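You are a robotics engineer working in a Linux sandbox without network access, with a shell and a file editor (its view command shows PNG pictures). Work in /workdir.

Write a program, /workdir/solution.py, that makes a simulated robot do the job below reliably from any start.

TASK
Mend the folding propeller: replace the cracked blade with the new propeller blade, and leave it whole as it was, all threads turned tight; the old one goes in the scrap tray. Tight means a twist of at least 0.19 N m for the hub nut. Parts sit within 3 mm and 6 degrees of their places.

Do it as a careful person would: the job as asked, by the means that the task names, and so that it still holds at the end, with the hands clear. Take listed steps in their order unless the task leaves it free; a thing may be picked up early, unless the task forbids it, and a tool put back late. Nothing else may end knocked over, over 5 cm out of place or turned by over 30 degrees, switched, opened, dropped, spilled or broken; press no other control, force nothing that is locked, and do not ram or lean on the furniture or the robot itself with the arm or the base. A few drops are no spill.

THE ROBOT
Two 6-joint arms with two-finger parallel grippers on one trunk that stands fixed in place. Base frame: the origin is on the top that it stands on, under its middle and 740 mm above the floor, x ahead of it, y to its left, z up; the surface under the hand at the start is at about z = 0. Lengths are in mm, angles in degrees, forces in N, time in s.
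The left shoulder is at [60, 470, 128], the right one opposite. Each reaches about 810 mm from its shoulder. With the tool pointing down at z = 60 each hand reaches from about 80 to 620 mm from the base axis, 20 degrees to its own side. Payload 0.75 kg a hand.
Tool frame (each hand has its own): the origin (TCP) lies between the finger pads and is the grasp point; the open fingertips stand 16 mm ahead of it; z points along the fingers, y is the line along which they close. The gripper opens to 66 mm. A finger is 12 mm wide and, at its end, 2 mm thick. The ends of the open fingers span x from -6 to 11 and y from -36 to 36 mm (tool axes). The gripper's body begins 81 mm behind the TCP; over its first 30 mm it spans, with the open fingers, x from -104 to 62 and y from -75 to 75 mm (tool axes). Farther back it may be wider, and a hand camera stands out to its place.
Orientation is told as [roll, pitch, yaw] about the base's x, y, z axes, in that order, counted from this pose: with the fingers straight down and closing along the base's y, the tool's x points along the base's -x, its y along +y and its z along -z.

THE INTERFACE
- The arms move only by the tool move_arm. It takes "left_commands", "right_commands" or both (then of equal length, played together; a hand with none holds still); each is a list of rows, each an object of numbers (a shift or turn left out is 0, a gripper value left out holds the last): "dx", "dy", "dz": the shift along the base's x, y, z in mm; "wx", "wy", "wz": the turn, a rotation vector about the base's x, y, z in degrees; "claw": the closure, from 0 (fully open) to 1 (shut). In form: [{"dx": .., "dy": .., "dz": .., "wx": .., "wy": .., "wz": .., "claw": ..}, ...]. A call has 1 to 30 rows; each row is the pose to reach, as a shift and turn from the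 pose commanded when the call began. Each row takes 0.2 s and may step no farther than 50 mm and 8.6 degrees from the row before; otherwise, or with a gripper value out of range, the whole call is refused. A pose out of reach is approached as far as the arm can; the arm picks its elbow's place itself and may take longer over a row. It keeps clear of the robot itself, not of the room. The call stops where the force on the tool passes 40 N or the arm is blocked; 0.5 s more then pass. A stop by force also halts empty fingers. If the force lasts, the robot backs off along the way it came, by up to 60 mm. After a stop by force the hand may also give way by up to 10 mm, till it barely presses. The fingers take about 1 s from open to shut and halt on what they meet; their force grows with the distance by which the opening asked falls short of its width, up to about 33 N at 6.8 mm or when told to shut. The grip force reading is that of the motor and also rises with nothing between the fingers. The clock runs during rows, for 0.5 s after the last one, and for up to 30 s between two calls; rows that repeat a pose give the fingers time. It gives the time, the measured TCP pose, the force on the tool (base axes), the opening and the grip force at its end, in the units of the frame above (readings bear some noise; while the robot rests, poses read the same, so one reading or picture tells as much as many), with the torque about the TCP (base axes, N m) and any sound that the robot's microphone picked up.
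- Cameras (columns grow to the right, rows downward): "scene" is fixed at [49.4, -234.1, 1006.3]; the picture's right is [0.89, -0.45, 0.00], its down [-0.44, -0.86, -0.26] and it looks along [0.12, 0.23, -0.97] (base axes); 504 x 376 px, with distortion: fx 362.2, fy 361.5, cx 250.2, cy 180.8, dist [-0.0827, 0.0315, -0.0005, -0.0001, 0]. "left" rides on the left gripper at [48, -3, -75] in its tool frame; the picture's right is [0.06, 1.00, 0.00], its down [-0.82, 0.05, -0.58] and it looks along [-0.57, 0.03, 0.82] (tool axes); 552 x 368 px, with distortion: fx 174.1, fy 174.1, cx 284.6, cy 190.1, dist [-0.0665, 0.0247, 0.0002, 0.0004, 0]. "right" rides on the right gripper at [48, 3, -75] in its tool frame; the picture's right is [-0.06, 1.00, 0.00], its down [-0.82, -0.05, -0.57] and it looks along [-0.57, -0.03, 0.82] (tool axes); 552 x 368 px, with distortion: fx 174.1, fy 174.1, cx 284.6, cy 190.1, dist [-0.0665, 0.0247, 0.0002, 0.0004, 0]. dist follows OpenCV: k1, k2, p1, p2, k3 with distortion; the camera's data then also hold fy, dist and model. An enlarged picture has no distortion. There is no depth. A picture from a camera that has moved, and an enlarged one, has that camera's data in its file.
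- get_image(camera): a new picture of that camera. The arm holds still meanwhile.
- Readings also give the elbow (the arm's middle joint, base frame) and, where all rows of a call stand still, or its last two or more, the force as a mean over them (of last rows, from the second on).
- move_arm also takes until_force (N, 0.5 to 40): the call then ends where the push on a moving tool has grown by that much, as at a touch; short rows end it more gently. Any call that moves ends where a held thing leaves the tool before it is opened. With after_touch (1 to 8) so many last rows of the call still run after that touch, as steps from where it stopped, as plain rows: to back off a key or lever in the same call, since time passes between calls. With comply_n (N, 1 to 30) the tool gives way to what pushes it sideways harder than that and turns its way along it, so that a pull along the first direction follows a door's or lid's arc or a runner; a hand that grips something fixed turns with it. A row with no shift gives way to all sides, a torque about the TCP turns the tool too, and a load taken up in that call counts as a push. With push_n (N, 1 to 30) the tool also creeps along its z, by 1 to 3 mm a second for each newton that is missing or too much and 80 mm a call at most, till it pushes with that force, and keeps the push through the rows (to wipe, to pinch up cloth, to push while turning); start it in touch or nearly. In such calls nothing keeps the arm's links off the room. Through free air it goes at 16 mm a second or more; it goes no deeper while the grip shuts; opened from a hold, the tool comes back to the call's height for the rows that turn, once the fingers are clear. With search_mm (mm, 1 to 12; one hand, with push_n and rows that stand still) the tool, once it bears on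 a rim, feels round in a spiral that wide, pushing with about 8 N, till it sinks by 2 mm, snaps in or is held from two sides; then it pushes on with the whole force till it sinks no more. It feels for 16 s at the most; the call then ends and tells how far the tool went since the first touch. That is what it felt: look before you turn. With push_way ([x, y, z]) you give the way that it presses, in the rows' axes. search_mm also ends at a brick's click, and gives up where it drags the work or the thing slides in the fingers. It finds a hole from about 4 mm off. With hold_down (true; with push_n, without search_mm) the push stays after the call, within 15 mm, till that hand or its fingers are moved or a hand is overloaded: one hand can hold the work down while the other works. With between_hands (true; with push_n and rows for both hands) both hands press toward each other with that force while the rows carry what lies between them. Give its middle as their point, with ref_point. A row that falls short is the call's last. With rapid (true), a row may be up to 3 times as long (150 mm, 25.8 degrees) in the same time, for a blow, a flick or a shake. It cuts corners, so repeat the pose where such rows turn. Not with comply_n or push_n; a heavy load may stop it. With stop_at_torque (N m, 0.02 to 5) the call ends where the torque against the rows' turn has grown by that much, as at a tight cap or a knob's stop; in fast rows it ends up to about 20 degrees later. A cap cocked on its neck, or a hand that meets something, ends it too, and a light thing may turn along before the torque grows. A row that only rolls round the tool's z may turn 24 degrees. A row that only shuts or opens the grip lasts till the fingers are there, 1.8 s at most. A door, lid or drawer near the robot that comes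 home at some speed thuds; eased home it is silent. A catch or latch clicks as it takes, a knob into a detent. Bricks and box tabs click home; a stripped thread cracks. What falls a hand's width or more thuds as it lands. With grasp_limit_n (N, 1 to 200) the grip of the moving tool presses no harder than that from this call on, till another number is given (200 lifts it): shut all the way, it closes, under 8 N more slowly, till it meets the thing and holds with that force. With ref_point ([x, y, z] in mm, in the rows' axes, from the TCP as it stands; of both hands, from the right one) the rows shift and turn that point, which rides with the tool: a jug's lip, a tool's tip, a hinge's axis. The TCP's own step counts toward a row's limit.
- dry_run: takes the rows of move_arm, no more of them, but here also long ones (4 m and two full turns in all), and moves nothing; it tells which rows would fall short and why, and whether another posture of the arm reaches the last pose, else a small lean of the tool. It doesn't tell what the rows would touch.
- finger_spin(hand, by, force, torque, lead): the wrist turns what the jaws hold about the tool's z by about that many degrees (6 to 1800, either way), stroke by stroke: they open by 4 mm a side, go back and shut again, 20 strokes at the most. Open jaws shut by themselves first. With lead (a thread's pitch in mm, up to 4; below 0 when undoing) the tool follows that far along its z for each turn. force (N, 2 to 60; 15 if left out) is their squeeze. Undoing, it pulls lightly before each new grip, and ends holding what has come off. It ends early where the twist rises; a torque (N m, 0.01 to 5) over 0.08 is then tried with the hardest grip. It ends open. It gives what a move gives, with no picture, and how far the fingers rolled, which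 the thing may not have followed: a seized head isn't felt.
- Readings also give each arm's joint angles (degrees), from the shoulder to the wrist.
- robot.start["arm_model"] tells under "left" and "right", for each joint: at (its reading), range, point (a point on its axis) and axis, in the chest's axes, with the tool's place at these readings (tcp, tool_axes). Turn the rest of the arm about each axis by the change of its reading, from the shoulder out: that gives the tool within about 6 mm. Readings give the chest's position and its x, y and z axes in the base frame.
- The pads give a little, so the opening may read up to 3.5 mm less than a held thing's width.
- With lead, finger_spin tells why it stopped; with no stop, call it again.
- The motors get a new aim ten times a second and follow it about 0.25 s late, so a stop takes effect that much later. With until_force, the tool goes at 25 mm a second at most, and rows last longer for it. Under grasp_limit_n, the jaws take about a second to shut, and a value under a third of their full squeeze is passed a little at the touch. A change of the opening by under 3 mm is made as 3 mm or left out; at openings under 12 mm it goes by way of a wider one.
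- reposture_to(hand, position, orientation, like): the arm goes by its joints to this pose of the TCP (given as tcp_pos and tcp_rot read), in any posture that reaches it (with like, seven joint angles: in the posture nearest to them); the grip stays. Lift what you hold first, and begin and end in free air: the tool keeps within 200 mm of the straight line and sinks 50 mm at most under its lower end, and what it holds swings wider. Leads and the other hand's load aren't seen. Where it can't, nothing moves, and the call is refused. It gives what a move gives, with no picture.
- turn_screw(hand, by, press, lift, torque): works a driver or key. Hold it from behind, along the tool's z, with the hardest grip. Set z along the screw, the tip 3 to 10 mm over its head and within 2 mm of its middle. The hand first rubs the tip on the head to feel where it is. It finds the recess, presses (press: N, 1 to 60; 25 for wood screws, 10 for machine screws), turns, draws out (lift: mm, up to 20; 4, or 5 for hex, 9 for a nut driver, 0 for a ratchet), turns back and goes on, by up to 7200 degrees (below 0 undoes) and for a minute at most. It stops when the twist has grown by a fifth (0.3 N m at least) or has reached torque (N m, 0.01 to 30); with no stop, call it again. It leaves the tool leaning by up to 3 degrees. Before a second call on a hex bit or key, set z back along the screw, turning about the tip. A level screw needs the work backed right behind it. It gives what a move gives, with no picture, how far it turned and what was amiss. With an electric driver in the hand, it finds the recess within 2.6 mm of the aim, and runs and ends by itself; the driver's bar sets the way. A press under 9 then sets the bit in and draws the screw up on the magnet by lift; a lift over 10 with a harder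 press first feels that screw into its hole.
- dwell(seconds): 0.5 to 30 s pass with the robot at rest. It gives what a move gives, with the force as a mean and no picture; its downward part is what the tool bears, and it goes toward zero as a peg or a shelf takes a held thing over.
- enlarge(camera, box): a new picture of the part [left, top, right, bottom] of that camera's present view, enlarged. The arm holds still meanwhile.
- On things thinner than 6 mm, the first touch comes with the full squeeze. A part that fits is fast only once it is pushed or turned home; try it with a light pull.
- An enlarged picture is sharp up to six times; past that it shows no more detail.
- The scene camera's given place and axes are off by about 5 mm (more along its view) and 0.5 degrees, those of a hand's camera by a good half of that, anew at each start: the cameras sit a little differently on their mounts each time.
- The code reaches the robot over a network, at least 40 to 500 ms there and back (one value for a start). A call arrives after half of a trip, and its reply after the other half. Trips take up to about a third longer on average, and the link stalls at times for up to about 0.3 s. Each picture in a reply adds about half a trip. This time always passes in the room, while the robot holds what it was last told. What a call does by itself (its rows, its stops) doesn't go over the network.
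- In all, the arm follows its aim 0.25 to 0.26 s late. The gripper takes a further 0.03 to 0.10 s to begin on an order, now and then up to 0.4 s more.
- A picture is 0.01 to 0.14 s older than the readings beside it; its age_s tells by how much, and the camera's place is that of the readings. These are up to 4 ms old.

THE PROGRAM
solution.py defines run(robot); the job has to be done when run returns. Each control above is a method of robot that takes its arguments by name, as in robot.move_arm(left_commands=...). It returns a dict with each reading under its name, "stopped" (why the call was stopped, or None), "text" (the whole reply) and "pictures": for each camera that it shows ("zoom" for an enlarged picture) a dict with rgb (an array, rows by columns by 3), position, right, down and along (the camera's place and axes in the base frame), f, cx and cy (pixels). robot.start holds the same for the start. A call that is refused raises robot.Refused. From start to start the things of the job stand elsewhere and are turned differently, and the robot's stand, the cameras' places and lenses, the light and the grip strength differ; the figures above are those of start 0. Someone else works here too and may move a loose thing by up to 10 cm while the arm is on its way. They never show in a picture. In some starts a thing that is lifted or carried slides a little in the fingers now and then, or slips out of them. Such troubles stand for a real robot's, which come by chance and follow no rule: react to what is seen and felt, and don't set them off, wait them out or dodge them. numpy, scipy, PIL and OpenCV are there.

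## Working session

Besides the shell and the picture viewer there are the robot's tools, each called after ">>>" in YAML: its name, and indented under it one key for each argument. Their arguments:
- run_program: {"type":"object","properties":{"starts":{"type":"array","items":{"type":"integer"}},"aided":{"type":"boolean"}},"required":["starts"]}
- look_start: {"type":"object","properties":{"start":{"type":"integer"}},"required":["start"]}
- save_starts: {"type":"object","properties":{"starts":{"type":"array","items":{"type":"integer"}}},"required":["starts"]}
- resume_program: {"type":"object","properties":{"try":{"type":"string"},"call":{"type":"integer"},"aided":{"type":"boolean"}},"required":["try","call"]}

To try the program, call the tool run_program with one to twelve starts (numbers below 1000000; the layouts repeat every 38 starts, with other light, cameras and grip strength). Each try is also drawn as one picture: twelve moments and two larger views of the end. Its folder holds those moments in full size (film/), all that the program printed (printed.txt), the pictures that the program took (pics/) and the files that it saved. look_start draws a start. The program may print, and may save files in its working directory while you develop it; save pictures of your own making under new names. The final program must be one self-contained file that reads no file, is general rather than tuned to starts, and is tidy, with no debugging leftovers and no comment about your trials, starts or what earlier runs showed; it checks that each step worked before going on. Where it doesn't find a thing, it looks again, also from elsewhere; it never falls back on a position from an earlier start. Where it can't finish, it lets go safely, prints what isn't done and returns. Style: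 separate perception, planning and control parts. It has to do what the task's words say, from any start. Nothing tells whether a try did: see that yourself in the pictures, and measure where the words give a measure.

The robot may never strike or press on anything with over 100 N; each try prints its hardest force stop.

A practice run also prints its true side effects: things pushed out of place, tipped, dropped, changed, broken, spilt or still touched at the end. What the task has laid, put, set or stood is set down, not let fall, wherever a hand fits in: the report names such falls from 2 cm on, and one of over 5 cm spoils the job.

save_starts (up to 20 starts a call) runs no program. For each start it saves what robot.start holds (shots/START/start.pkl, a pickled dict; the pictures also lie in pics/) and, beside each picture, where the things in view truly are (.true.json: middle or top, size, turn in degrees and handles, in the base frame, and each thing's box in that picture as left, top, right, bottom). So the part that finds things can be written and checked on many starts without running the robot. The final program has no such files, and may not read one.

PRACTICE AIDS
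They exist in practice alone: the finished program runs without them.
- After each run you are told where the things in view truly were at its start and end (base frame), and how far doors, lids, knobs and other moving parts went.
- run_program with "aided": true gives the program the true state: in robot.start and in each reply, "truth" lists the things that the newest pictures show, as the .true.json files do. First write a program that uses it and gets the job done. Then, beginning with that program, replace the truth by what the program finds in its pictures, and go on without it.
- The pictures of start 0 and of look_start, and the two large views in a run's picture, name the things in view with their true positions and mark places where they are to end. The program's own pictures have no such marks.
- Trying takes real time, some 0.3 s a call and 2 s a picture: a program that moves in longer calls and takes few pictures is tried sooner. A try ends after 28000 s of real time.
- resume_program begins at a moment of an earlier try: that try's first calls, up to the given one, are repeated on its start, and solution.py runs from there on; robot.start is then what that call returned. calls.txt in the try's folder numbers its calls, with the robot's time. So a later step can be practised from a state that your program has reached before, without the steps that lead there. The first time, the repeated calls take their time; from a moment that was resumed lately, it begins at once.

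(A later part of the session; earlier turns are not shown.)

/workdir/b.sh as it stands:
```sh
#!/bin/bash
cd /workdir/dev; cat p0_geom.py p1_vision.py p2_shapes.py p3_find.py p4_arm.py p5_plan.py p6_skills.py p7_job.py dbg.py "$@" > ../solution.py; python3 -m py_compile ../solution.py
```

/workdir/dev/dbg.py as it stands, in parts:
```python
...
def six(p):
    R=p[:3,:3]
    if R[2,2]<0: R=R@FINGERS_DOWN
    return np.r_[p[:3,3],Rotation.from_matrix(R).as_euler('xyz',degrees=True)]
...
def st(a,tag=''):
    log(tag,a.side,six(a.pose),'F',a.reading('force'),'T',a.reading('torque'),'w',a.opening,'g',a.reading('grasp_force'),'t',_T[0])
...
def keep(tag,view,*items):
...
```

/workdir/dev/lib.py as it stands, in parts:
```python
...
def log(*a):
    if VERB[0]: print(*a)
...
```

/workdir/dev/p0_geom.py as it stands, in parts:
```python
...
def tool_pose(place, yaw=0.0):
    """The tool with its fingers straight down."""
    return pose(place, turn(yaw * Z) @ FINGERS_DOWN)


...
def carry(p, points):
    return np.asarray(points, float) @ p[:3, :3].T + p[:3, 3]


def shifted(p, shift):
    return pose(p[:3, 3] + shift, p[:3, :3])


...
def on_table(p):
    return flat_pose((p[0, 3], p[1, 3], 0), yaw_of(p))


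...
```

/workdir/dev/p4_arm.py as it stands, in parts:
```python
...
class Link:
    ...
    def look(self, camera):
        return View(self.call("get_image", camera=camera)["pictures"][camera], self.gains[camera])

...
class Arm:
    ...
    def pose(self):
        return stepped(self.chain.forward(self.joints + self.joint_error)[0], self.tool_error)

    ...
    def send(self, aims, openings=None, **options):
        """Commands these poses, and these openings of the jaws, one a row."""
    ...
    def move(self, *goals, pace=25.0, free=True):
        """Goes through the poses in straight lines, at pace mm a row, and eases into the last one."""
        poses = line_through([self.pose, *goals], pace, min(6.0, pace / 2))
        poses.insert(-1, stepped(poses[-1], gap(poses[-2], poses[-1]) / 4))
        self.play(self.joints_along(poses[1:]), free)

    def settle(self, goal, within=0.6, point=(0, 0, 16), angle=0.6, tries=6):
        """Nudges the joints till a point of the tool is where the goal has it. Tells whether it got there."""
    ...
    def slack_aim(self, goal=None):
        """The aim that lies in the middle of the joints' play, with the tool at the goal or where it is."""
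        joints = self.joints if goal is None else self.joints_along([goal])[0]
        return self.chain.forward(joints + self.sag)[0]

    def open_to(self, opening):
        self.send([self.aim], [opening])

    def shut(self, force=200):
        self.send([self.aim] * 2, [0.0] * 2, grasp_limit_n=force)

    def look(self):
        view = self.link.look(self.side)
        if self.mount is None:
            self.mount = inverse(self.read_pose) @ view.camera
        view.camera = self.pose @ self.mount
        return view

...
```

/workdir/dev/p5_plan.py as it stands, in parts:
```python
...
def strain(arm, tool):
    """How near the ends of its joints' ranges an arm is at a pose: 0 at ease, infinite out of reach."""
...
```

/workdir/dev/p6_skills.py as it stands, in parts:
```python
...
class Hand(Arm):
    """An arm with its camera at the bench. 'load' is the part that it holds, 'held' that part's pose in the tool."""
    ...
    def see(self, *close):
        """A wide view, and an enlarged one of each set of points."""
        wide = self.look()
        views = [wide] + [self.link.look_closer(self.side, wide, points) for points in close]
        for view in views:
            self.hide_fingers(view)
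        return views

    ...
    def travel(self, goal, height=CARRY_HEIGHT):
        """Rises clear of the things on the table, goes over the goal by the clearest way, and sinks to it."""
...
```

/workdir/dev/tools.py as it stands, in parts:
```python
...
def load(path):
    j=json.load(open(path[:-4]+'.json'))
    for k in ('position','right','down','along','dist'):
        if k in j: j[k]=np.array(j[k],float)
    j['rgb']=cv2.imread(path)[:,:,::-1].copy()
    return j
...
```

```bash
cd /workdir/dev; cat > /tmp/t.py <<'EOF'
exec(open('/workdir/dev/lib.py').read())
for d in sorted(glob.glob('/workdir/runs/0[23]*_start*')):
    if not os.path.exists(d+'/rec.pkl') or 'drops' in open(d+'/log.txt').read(): continue
    P=[l.split(':')[0][10:] for l in open(d+'/printed.txt') if 'left the tool' in l]
    if not P: continue
    R=pickle.load(open(d+'/rec.pkl','rb')); M={}; E={}
    for n,kw,r in R:
        for t in r.get('truth') or []:
            if 'centre' in t and any(k in t['name'] for k in('propeller blade','cracked','bar','nut','spinner')):
                M[t['name']]=max(M.get(t['name'],0),t['tilt']); E[t['name']]=t['tilt']
    print(d[-12:],P,{k:(v,E[k]) for k,v in M.items() if v>8})
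EOF
python3 /tmp/t.py
```

```text
s/021_start0 ['fit the new blade'] {}
s/021_start2 ['put the cracked blade in the scrap tray'] {'cracked blade': (12, 11)}
/030_start76 ['put the cracked blade in the scrap tray'] {}
/032_start20 ['fit the clamp bar'] {}
/032_start40 ['put the cracked blade in the scrap tray'] {}
/032_start45 ['take the clamp bar off'] {}
/032_start47 ['take the clamp bar off'] {}
/034_start45 ['take the clamp bar off'] {}
/034_start50 ['fit the clamp bar'] {}
/035_start77 ['fit the new blade', 'fit the clamp bar'] {'propeller blade': (180, 0)}
/036_start91 ['fit the clamp bar'] {}
037_start104 ['fit the new blade'] {'propeller blade': (10, 0)}
/037_start96 ['fit the clamp bar'] {'clamp bar': (180, 180)}
038_start111 ['fit the new blade'] {'propeller blade': (180, 0)}
038_start113 ['fit the new blade'] {}
```

```bash
cd /workdir/dev; cat > /tmp/t.py <<'EOF'
exec(open('/workdir/dev/lib.py').read())
for d,k in (('035_start77','propeller blade'),('038_start111','propeller blade'),('037_start96','clamp bar')):
    R=pickle.load(open('/workdir/runs/'+d+'/rec.pkl','rb')); last=None
    print('---',d)
    for i,(n,kw,r) in enumerate(R):
        T=[(t['centre'],t['yaw'],t['tilt']) for t in r.get('truth') or [] if 'centre' in t and t['name']==k]
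        if r.get('stopped'): print(i,'STOP',r['stopped'][:60],r['left_tcp_pos'])
        key=sorted(t[2]>90 for t in T)
        if T and (any(key)!=last or i==len(R)-1): print(i,T); last=any(key)
EOF
python3 /tmp/t.py; sed -n '/===== fit the new/,/===== keep/p' /workdir/runs/038_start111/log.txt | grep -v 'unsure\|bearing\|   fit\|truth [cslbpf][cpelaio][raa][afdrpl]' | cut -c1-190
```

```text
--- 035_start77
0 [([172.0, 288.0, 28.0], 32.0, 0), ([165.0, 103.0, 49.0], 90.0, 0)]
188 STOP stopped in row 6 (left hand): the held thing left the tool;  [137.3, 243.0, 145.7]
188 [([146.0, 297.0, 26.0], 50.0, 177), ([165.0, 103.0, 49.0], 90.0, 0)]
272 STOP stopped in row 8 (left hand): the held thing left the tool;  [280.6, 184.8, 139.0]
503 [([165.0, -103.0, 49.0], -90.0, 180), ([165.0, 103.0, 49.0], 90.0, 0)]
--- 038_start111
0 [([277.0, 416.0, 28.0], 8.0, 0), ([215.0, 203.0, 49.0], 90.0, 0)]
180 STOP stopped in row 5 (left hand): the held thing left the tool;  [223.2, 374.4, 138.6]
180 [([286.0, 349.0, 2.0], 11.0, 177), ([215.0, 203.0, 49.0], 90.0, 0)]
474 [([215.0, -3.0, 49.0], -90.0, 180), ([215.0, 203.0, 49.0], 90.0, 0)]
--- 037_start96
0 [([215.0, 50.0, 57.0], -90.0, 0)]
242 STOP stopped in row 5 (left hand): the held thing left the tool;  [302.1, 188.3, 136.6]
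242 [([363.0, 207.0, 5.0], -87.0, 180)]
470 [([215.0, 50.0, 57.0], -90.0, 180)]
#159 ===== fit the new blade 272.10
#162 find new blade [0.58, 0.57, 0.56, 0.55, 0.43, 0.38]
#162    truth propeller blade [277.0, 416.0, 28.0] 8.00 0
#162    truth propeller blade [215.0, 203.0, 49.0] 90.00 0
#162    truth cracked blade [311.0, -245.0, 8.0] -21.00 0
#165 find new blade [0.95, 0.92, 0.91, 0.91, 0.52, 0.44]
#165    truth propeller blade [277.0, 416.0, 28.0] 8.00 0
#165    truth propeller blade [215.0, 203.0, 49.0] 90.00 0
#165    truth cracked blade [311.0, -245.0, 8.0] -21.00 0
#165 grip new blade left [20.5  0.  17.5  0.   0.   0. ] [195.68 406.55  18.07  -0.39  -1.95  10.19] 18.78
#168 find new blade [0.93, 0.9, 0.88, 0.86, 0.49, 0.44]
#168    truth propeller blade [277.0, 416.0, 28.0] 8.00 0
#168    truth propeller blade [215.0, 203.0, 49.0] 90.00 0
#168    truth cracked blade [311.0, -245.0, 8.0] -21.00 0
#172 close new blade [194.26 409.29  22.41  -0.35   0.24   9.64] [-0.4   1.07  1.77 -0.5   0.45  0.01] 0.92 342 [0.04 0.03 0.25 0.35 0.15 0.05]
#176 shut on new blade left [215.19 413.73  40.29  -0.8    0.18  10.07] F [4.1, -2.7, -0.4] T [-0.05, -0.06, 0.09] w 17.50 g 33.10 t 312.00
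#179 load new blade [21.29  0.31 17.85 -0.35 -0.19  0.59] [-0.04  0.31 -0.1   0.11 -0.27  0.17] 0.79 235 [0.03 0.03 0.12 0.28 0.17 0.08]
#180 STOPPED move_arm stopped in row 5 (left hand): the held thing left the tool; the commanded pose is now the measured one
#181 TROUBLE the left arm did not get there: stopped in row 5 (left hand): the held thing left the tool; the commanded pose is now the measured one 318.10
#181    truth propeller blade [286.0, 349.0, 2.0] 11.00 177
#181    truth propeller blade [215.0, 203.0, 49.0] 90.00 0
#181    truth clamp bar [304.0, 203.0, 5.0] -90.00 0
#181    truth hub nut [121.0, 137.0, 8.0] 104.00 0
#181    truth spinner [305.0, 101.0, 23.0] -90.00 0
#181    truth cracked blade [311.0, -245.0, 8.0] -21.00 0
#181    truth parts bin [550.0, 440.0, 30.0] -90.00 0
#181    truth field case [570.0, -330.0, 38.0] -90.00 0
#181    truth parts bin [550.0, 610.0, 30.0] -90.00 0
#187 find new blade [0.89, 0.87, 0.76, 0.75, 0.6, 0.6, 0.47, 0.44, 0.39]
#187    truth propeller blade [286.0, 349.0, 2.0] 11.00 177
#187    truth propeller blade [215.0, 203.0, 49.0] 90.00 0
#187    truth cracked blade [311.0, -245.0, 8.0] -21.00 0
#187 grip new blade left [20.5  0.  17.5  0.   0.   0. ] [205.43 332.18 -12.48 -17.63  -6.19  15.66] 5.16
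#190 find new blade [0.81, 0.8, 0.58, 0.58, 0.44, 0.42, 0.38, 0.37, 0.35]
#190    truth propeller blade [286.0, 349.0, 2.0] 11.00 177
#190    truth propeller blade [215.0, 203.0, 49.0] 90.00 0
#190    truth cracked blade [311.0, -245.0, 8.0] -21.00 0
#194 close new blade [205.49 340.19   0.39  -3.13  -0.35  12.78] [-0.01  0.79  0.49  2.2  -0.04 -0.07] 0.86 318 [0.07 0.07 0.22 0.58 0.2  0.07]
#198 shut on new blade left [224.1  345.24  17.85  -3.16  -0.16  12.32] F [2.9, -2.9, 0.4] T [0.15, 0.12, -0.02] w 16.50 g 32.70 t 350.40
#201 load new blade [18.99 -0.41 16.61 -1.42 -0.16 -1.4 ] [-0.32 -0.41 -0.82 -1.38  0.09 -0.96] 0.89 259 [0.04 0.04 0.13 0.41 0.1  0.06]
#204 load new blade [18.95 -0.45 17.1  -1.49 -0.04 -1.38] [-0.04 -0.04  0.49 -0.07  0.12  0.01] 0.63 183 [0.05 0.03 0.21 0.27 0.29 0.3 ]
#207 load new blade [18.89 -0.45 17.15 -1.53  0.06 -1.37] [-0.06 -0.    0.05 -0.03  0.1   0.01] 0.59 170 [0.06 0.04 0.21 0.27 0.29 0.3 ]
#210 load new blade [18.78 -0.49 17.27 -1.5   0.13 -1.36] [-0.11 -0.04  0.11  0.03  0.07  0.01] 0.56 161 [0.07 0.04 0.21 0.27 0.29 0.3 ]
#219 load new blade [18.81 -0.48 17.26 -1.43  0.21 -1.35] [ 0.03  0.01 -0.    0.07  0.07  0.01] 0.54 156 [0.07 0.04 0.22 0.27 0.29 0.3 ]
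#219 line up [ 0.8   1.35 -1.53  0.87 -0.47 -0.2 ]
#227 load new blade [18.85 -0.45 17.16 -1.42  0.29 -1.34] [ 0.04  0.03 -0.1   0.02  0.08  0.01] 0.57 164 [0.07 0.03 0.21 0.27 0.29 0.3 ]
#227 line up [-0.07 -1.17 -0.25  0.13 -0.35 -0.24]
#235 load new blade [18.8  -0.46 17.21 -1.37  0.34 -1.33] [-0.05 -0.01  0.04  0.05  0.06  0.01] 0.53 153 [0.08 0.04 0.21 0.28 0.29 0.3 ]
#235 line up [-0.42  0.33  0.1   0.52 -0.38 -0.38]
#238 load new blade [18.88 -0.42 17.04 -1.32  0.37 -1.33] [ 0.07  0.03 -0.16  0.05  0.02  0.  ] 0.50 145 [0.08 0.03 0.21 0.27 0.29 0.3 ]
#238 slid left [217.53  65.73  69.12  -1.43  -0.2  -89.48] F [-2.6, 6.2, 2.0] T [0.13, 0.11, -0.01] w 16.30 g 32.20 t 390.50
#238    miss [ 0.39 -0.26  7.97 -0.2  -0.12 -0.39]
#239 pressed left [218.05  65.56  62.    -1.24  -0.41 -89.67] F [2.5, -3.4, 13.9] T [0.31, 0.32, 0.06] w 16.30 g 33.60 t 393.80
#239    miss [-0.25 -0.03  0.17  0.01  0.07 -0.21]
#244 seat new blade (45.0,) [-0.01 -0.46 46.42 -0.47 -0.28 -0.1 ] 0.58 200
#244 ===== keep the good blade in its place 397.90
```

```bash
cd /workdir; ls runs/037_start96/ | grep -E 'close|load' | grep png | tr '\n' ' '; grep -n 'close clamp bar\|close new blade' runs/037_start96/log.txt runs/038_start111/log.txt runs/035_start77/log.txt | cut -c1-120; cat dev/pic.py
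```

```text
v043_load.png v046_load.png v104_load.png v107_load.png v127_load.png v130_load.png v154_load.png v159_load.png v180_close.png v187_load.png v190_load.png v193_load.png v196_load.png v205_load.png v213_load.png v218_load.png v221_load.png v234_close.png v241_load.png v256_close.png v263_load.png v266_load.png v269_load.png v272_load.png v275_load.png v288_close.png v298_load.png v301_load.png v304_load.png v313_load.png v321_load.png v329_load.png v333_load.png v336_load.png v429_close.png v436_load.png v439_load.png v442_load.png v445_load.png v453_load.png v459_load.png v462_load.png runs/037_start96/log.txt:146:#180 close new blade [108.45 316.19  23.83  -0.29   0.72  16.58] [ 1.06  0.31  0.95 -0.08  
runs/037_start96/log.txt:178:#234 close clamp bar [302.05 206.53   0.58   0.04  -0.19 -90.42] [-0.11  0.05 -0.95 -0.88  
runs/037_start96/log.txt:211:#256 close clamp bar [359.88 204.8    1.15   0.22  -0.04 -87.42] [ 0.52 -0.35 -1.12 -2.2  -
runs/038_start111/log.txt:140:#172 close new blade [194.26 409.29  22.41  -0.35   0.24   9.64] [-0.4   1.07  1.77 -0.5  
runs/038_start111/log.txt:192:#194 close new blade [205.49 340.19   0.39  -3.13  -0.35  12.78] [-0.01  0.79  0.49  2.2  
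runs/038_start111/log.txt:235:#256 close clamp bar [302.11 214.24   2.37   0.03  -0.23 -88.57] [ 0.15  0.55  1.01 -0.35 
runs/035_start77/log.txt:146:#178 close new blade [109.35 260.66  17.04   0.12   0.5   31.99] [-0.3   1.31  2.4  -0.29  
runs/035_start77/log.txt:203:#202 close new blade [100.33 250.86  18.48   0.58   0.48  49.52] [-0.54  1.31  1.02  0.43  
runs/035_start77/log.txt:238:#250 close clamp bar [267.26 189.78  -2.48   0.12   0.28 -90.11] [0. 0. 0. 0. 0. 0.] 0.00 0
runs/035_start77/log.txt:260:#264 close clamp bar [307.48 264.42  -1.87   0.32   0.55 -96.55] [-0.01 -0.05  0.02 -0.32 -
runs/035_start77/log.txt:290:#286 close clamp bar [267.44 245.7   -2.36   0.5    0.44 -99.76] [ 0.13 -0.33  0.51 -0.2  -
import pickle,sys,cv2,numpy as np
out=[]
for a in sys.argv[1:]:
    D,n=a.split(':'); R=pickle.load(open(f'/workdir/runs/{D}/rec.pkl','rb'))
    for n in n.split(','):
        for k,v in R[int(n)][2]['pictures'].items():
            im=cv2.imdecode(np.frombuffer(v['rgb'],np.uint8),1)[:,:,::-1]; c=np.zeros((376,560,3),np.uint8); c[:im.shape[0],:im.shape[1]]=im[:376,:560]
            cv2.putText(c,f'{D} {n} {k}',(3,14),0,0.5,(0,255,255),1); out.append(c)
while len(out)%3: out.append(np.zeros_like(out[0]))
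cv2.imwrite('/tmp/m.png',np.vstack([np.hstack(out[i:i+3]) for i in range(0,len(out),3)]))
```

```bash
cd /workdir/dev; python3 pic.py 037_start96:234,256,263 038_start111:172,194,201,189,190,171
```

```text
(no output)
```

View /tmp/m.png

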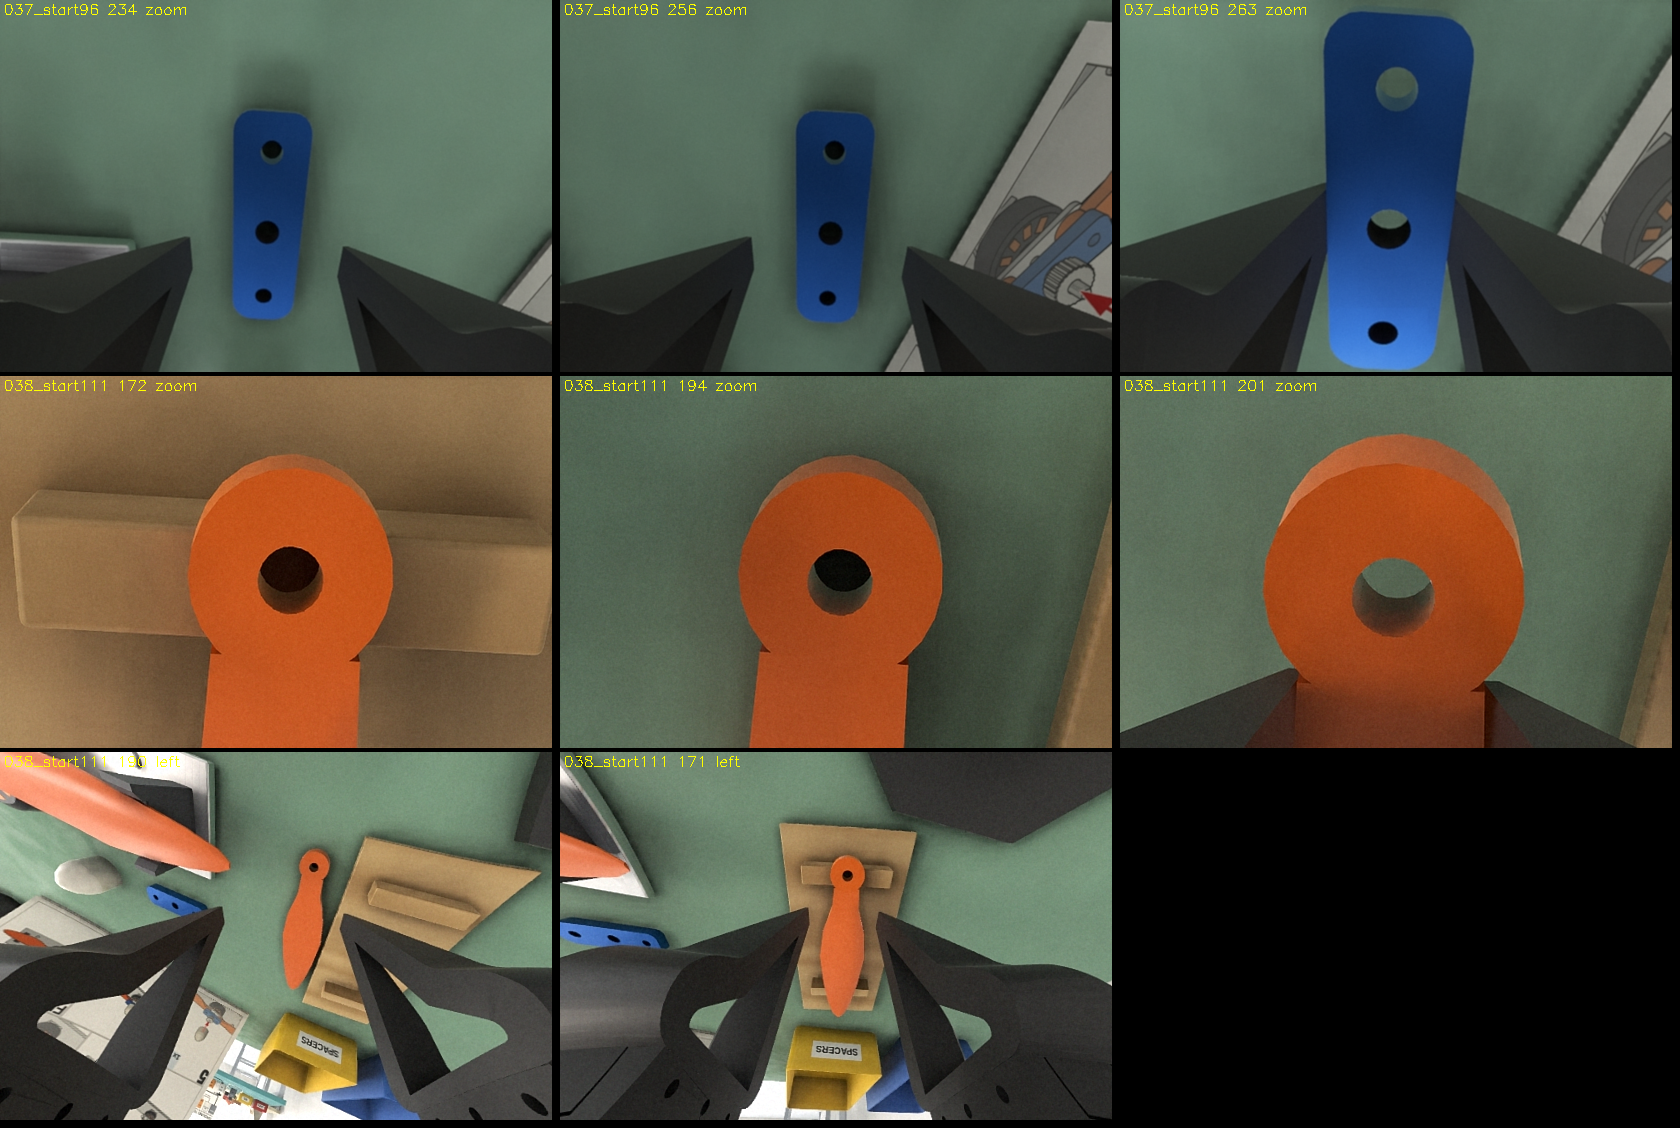

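```bash
cd /workdir; cat dev/r.py; python3 - <<'EOF'
import pickle
s=pickle.load(open('/workdir/shots/0/start.pkl','rb')); m=s['arm_model']['left']
for k in m: print(k,m[k])
EOF
cat > dev/x.py <<'EOF'
REPLAY=('038_start111',194)
class Done(BaseException): pass
_grasp=Hand.grasp
def tr(tag):
    log(tag,[(t['centre'],t['yaw'],t['tilt']) for t in _L[0].get('truth') or [] if t['name']=='propeller blade' and 'centre' in t and abs(t['centre'][2]-49)+abs(t['centre'][0]-215)>1])
def grasp(s,part,grip):
    if not (part.name=='new blade' and part.fallen): return _grasp(s,part,grip)
    P=part.pose.copy(); log('pose',six(P))
    s.open_to(66)
    for yaw in (90,-90):
        for back in (40,70):
            goal=on_table(P)@tool_pose((50,0,90),yaw)@pose((back,0,0))
            if strain(s,goal)>20: log('strain',yaw,strain(s,goal)); continue
            s.travel(goal)
            views=s.see(carry(P,part.points))
            for k,v in enumerate(views): keep(f'side{k}',v,(part.shape,P))
    grip=tool_pose((-3.5,0,17.5))
    s.open_to(40); s.travel(shifted(P@grip,30*Z))
    goal=P@grip
    s.move(shifted(goal, 12 * Z), pace=10); s.settle(shifted(goal, 12 * Z), 1.5, angle=1.0, tries=2)
    s.move(goal, pace=4); s.settle(goal, 1.0, angle=1.0, tries=4)
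    s.send([s.slack_aim()]); s.shut(2); st(s,'shut'); tr('shut')
    for h in (20,40,80,120):
        s.move(shifted(goal,h*Z),pace=5,free=False); s.look(); st(s,'up'); tr(h)
    s.send([s.aim]*5,[0.0]*5,grasp_limit_n=1); s.look(); st(s,'1N'); tr('1N')
    raise Done
Hand.grasp=grasp
_r3=run
def run(robot):
    try: _r3(robot)
    except Done: pass
EOF
./b.sh x.py
```

```text
REPLAY=('028_start30',194)
_clash=clash
def clash(bench, relief, tool, opening):
    if _N[0]<190: return bench.room.clash(relief, carry(tool, hand_points(opening)))
    return _clash(bench, relief, tool, opening)
at [52.7, 22.64, 0.0, 54.78, -0.02, 103.33, 52.62]
range [[-175.0, 175.0], [-104.0, 70.0], [0.0, 0.0], [2.0, 178.0], [-175.0, 175.0], [-105.0, 126.0], [-175.0, 175.0]]
point [[60.0, 470.0, -48.0], [60.0, 470.0, 0.0], [60.0, 470.0, 0.0], [163.3, 334.4, 254.0], [281.6, 179.1, 297.6], [340.7, 101.5, 319.3], [339.9, 102.6, 214.6]]
axis [[0.0, 0.0, -1.0], [0.7955, 0.606, 0.0], [0.0, 0.0, 0.0], [0.7955, 0.606, 0.0], [-0.5914, 0.7764, -0.2178], [0.7954, 0.606, 0.0003], [0.0077, -0.0107, 0.9999]]
slides [False, False, False, False, False, False, False]
tcp [339.2, 103.6, 119.6]
tool_axes [[-1.0, 0.0005, 0.0069], [0.0005, 0.9999, 0.0107], [-0.0069, 0.0107, -0.9999]]
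```

>>> resume_program:
  try: "038_start111"
  call: 194
  aided: true

```text
start 111: the program ran to its end; ended at 426 s after 30 calls; force stops 0; side effects: blade is still touched; picture: runs/039_start111/film.png
truly, at the start (base frame, mm): propeller blade middle [277.0, 416.0, 28.0], turned 8.0 degrees; propeller blade middle [215.0, 203.0, 49.0], turned 90.0 degrees; clamp bar middle [215.0, 100.0, 57.0], turned -90.0 degrees; spinner middle [215.0, 100.0, 85.0], turned -90.0 degrees; cracked blade middle [215.0, -3.0, 49.0], turned -90.0 degrees; scrap tray top [313.0, -246.0, 4.0], turned -110.0 degrees; field case middle [570.0, -330.0, 38.0], turned -90.0 degrees; blade rest middle [275.0, 416.0, 12.0], turned -82.0 degrees; scrap tray middle [313.0, -246.0, 14.0], turned -110.0 degrees; parts bin middle [550.0, 440.0, 30.0], turned -90.0 degrees; leaflet middle [560.0, 94.0, 133.0], turned -102.0 degrees; parts bin middle [550.0, 610.0, 30.0], turned -90.0 degrees
truly, at the end (base frame, mm): propeller blade middle [260.0, 341.0, 68.0], turned 8.0 degrees; propeller blade middle [215.0, 203.0, 49.0], turned 90.0 degrees; clamp bar middle [304.0, 203.0, 5.0], turned -90.0 degrees; hub nut middle [121.0, 137.0, 8.0], turned 104.0 degrees; spinner middle [305.0, 101.0, 23.0], turned -90.0 degrees; cracked blade middle [311.0, -245.0, 8.0], turned -21.0 degrees; scrap tray top [313.0, -246.0, 4.0], turned -110.0 degrees; blade rest middle [275.0, 416.0, 12.0], turned -82.0 degrees; scrap tray middle [313.0, -246.0, 14.0], turned -110.0 degrees; field case middle [570.0, -330.0, 38.0], turned -90.0 degrees; parts bin middle [550.0, 440.0, 30.0], turned -90.0 degrees; leaflet middle [560.0, 94.0, 133.0], turned -102.0 degrees
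Could not fit the new blade: the left arm did not get there: stopped in row 5 (left hand): the held thing left the tool; the commanded pose is now the measured one.
```

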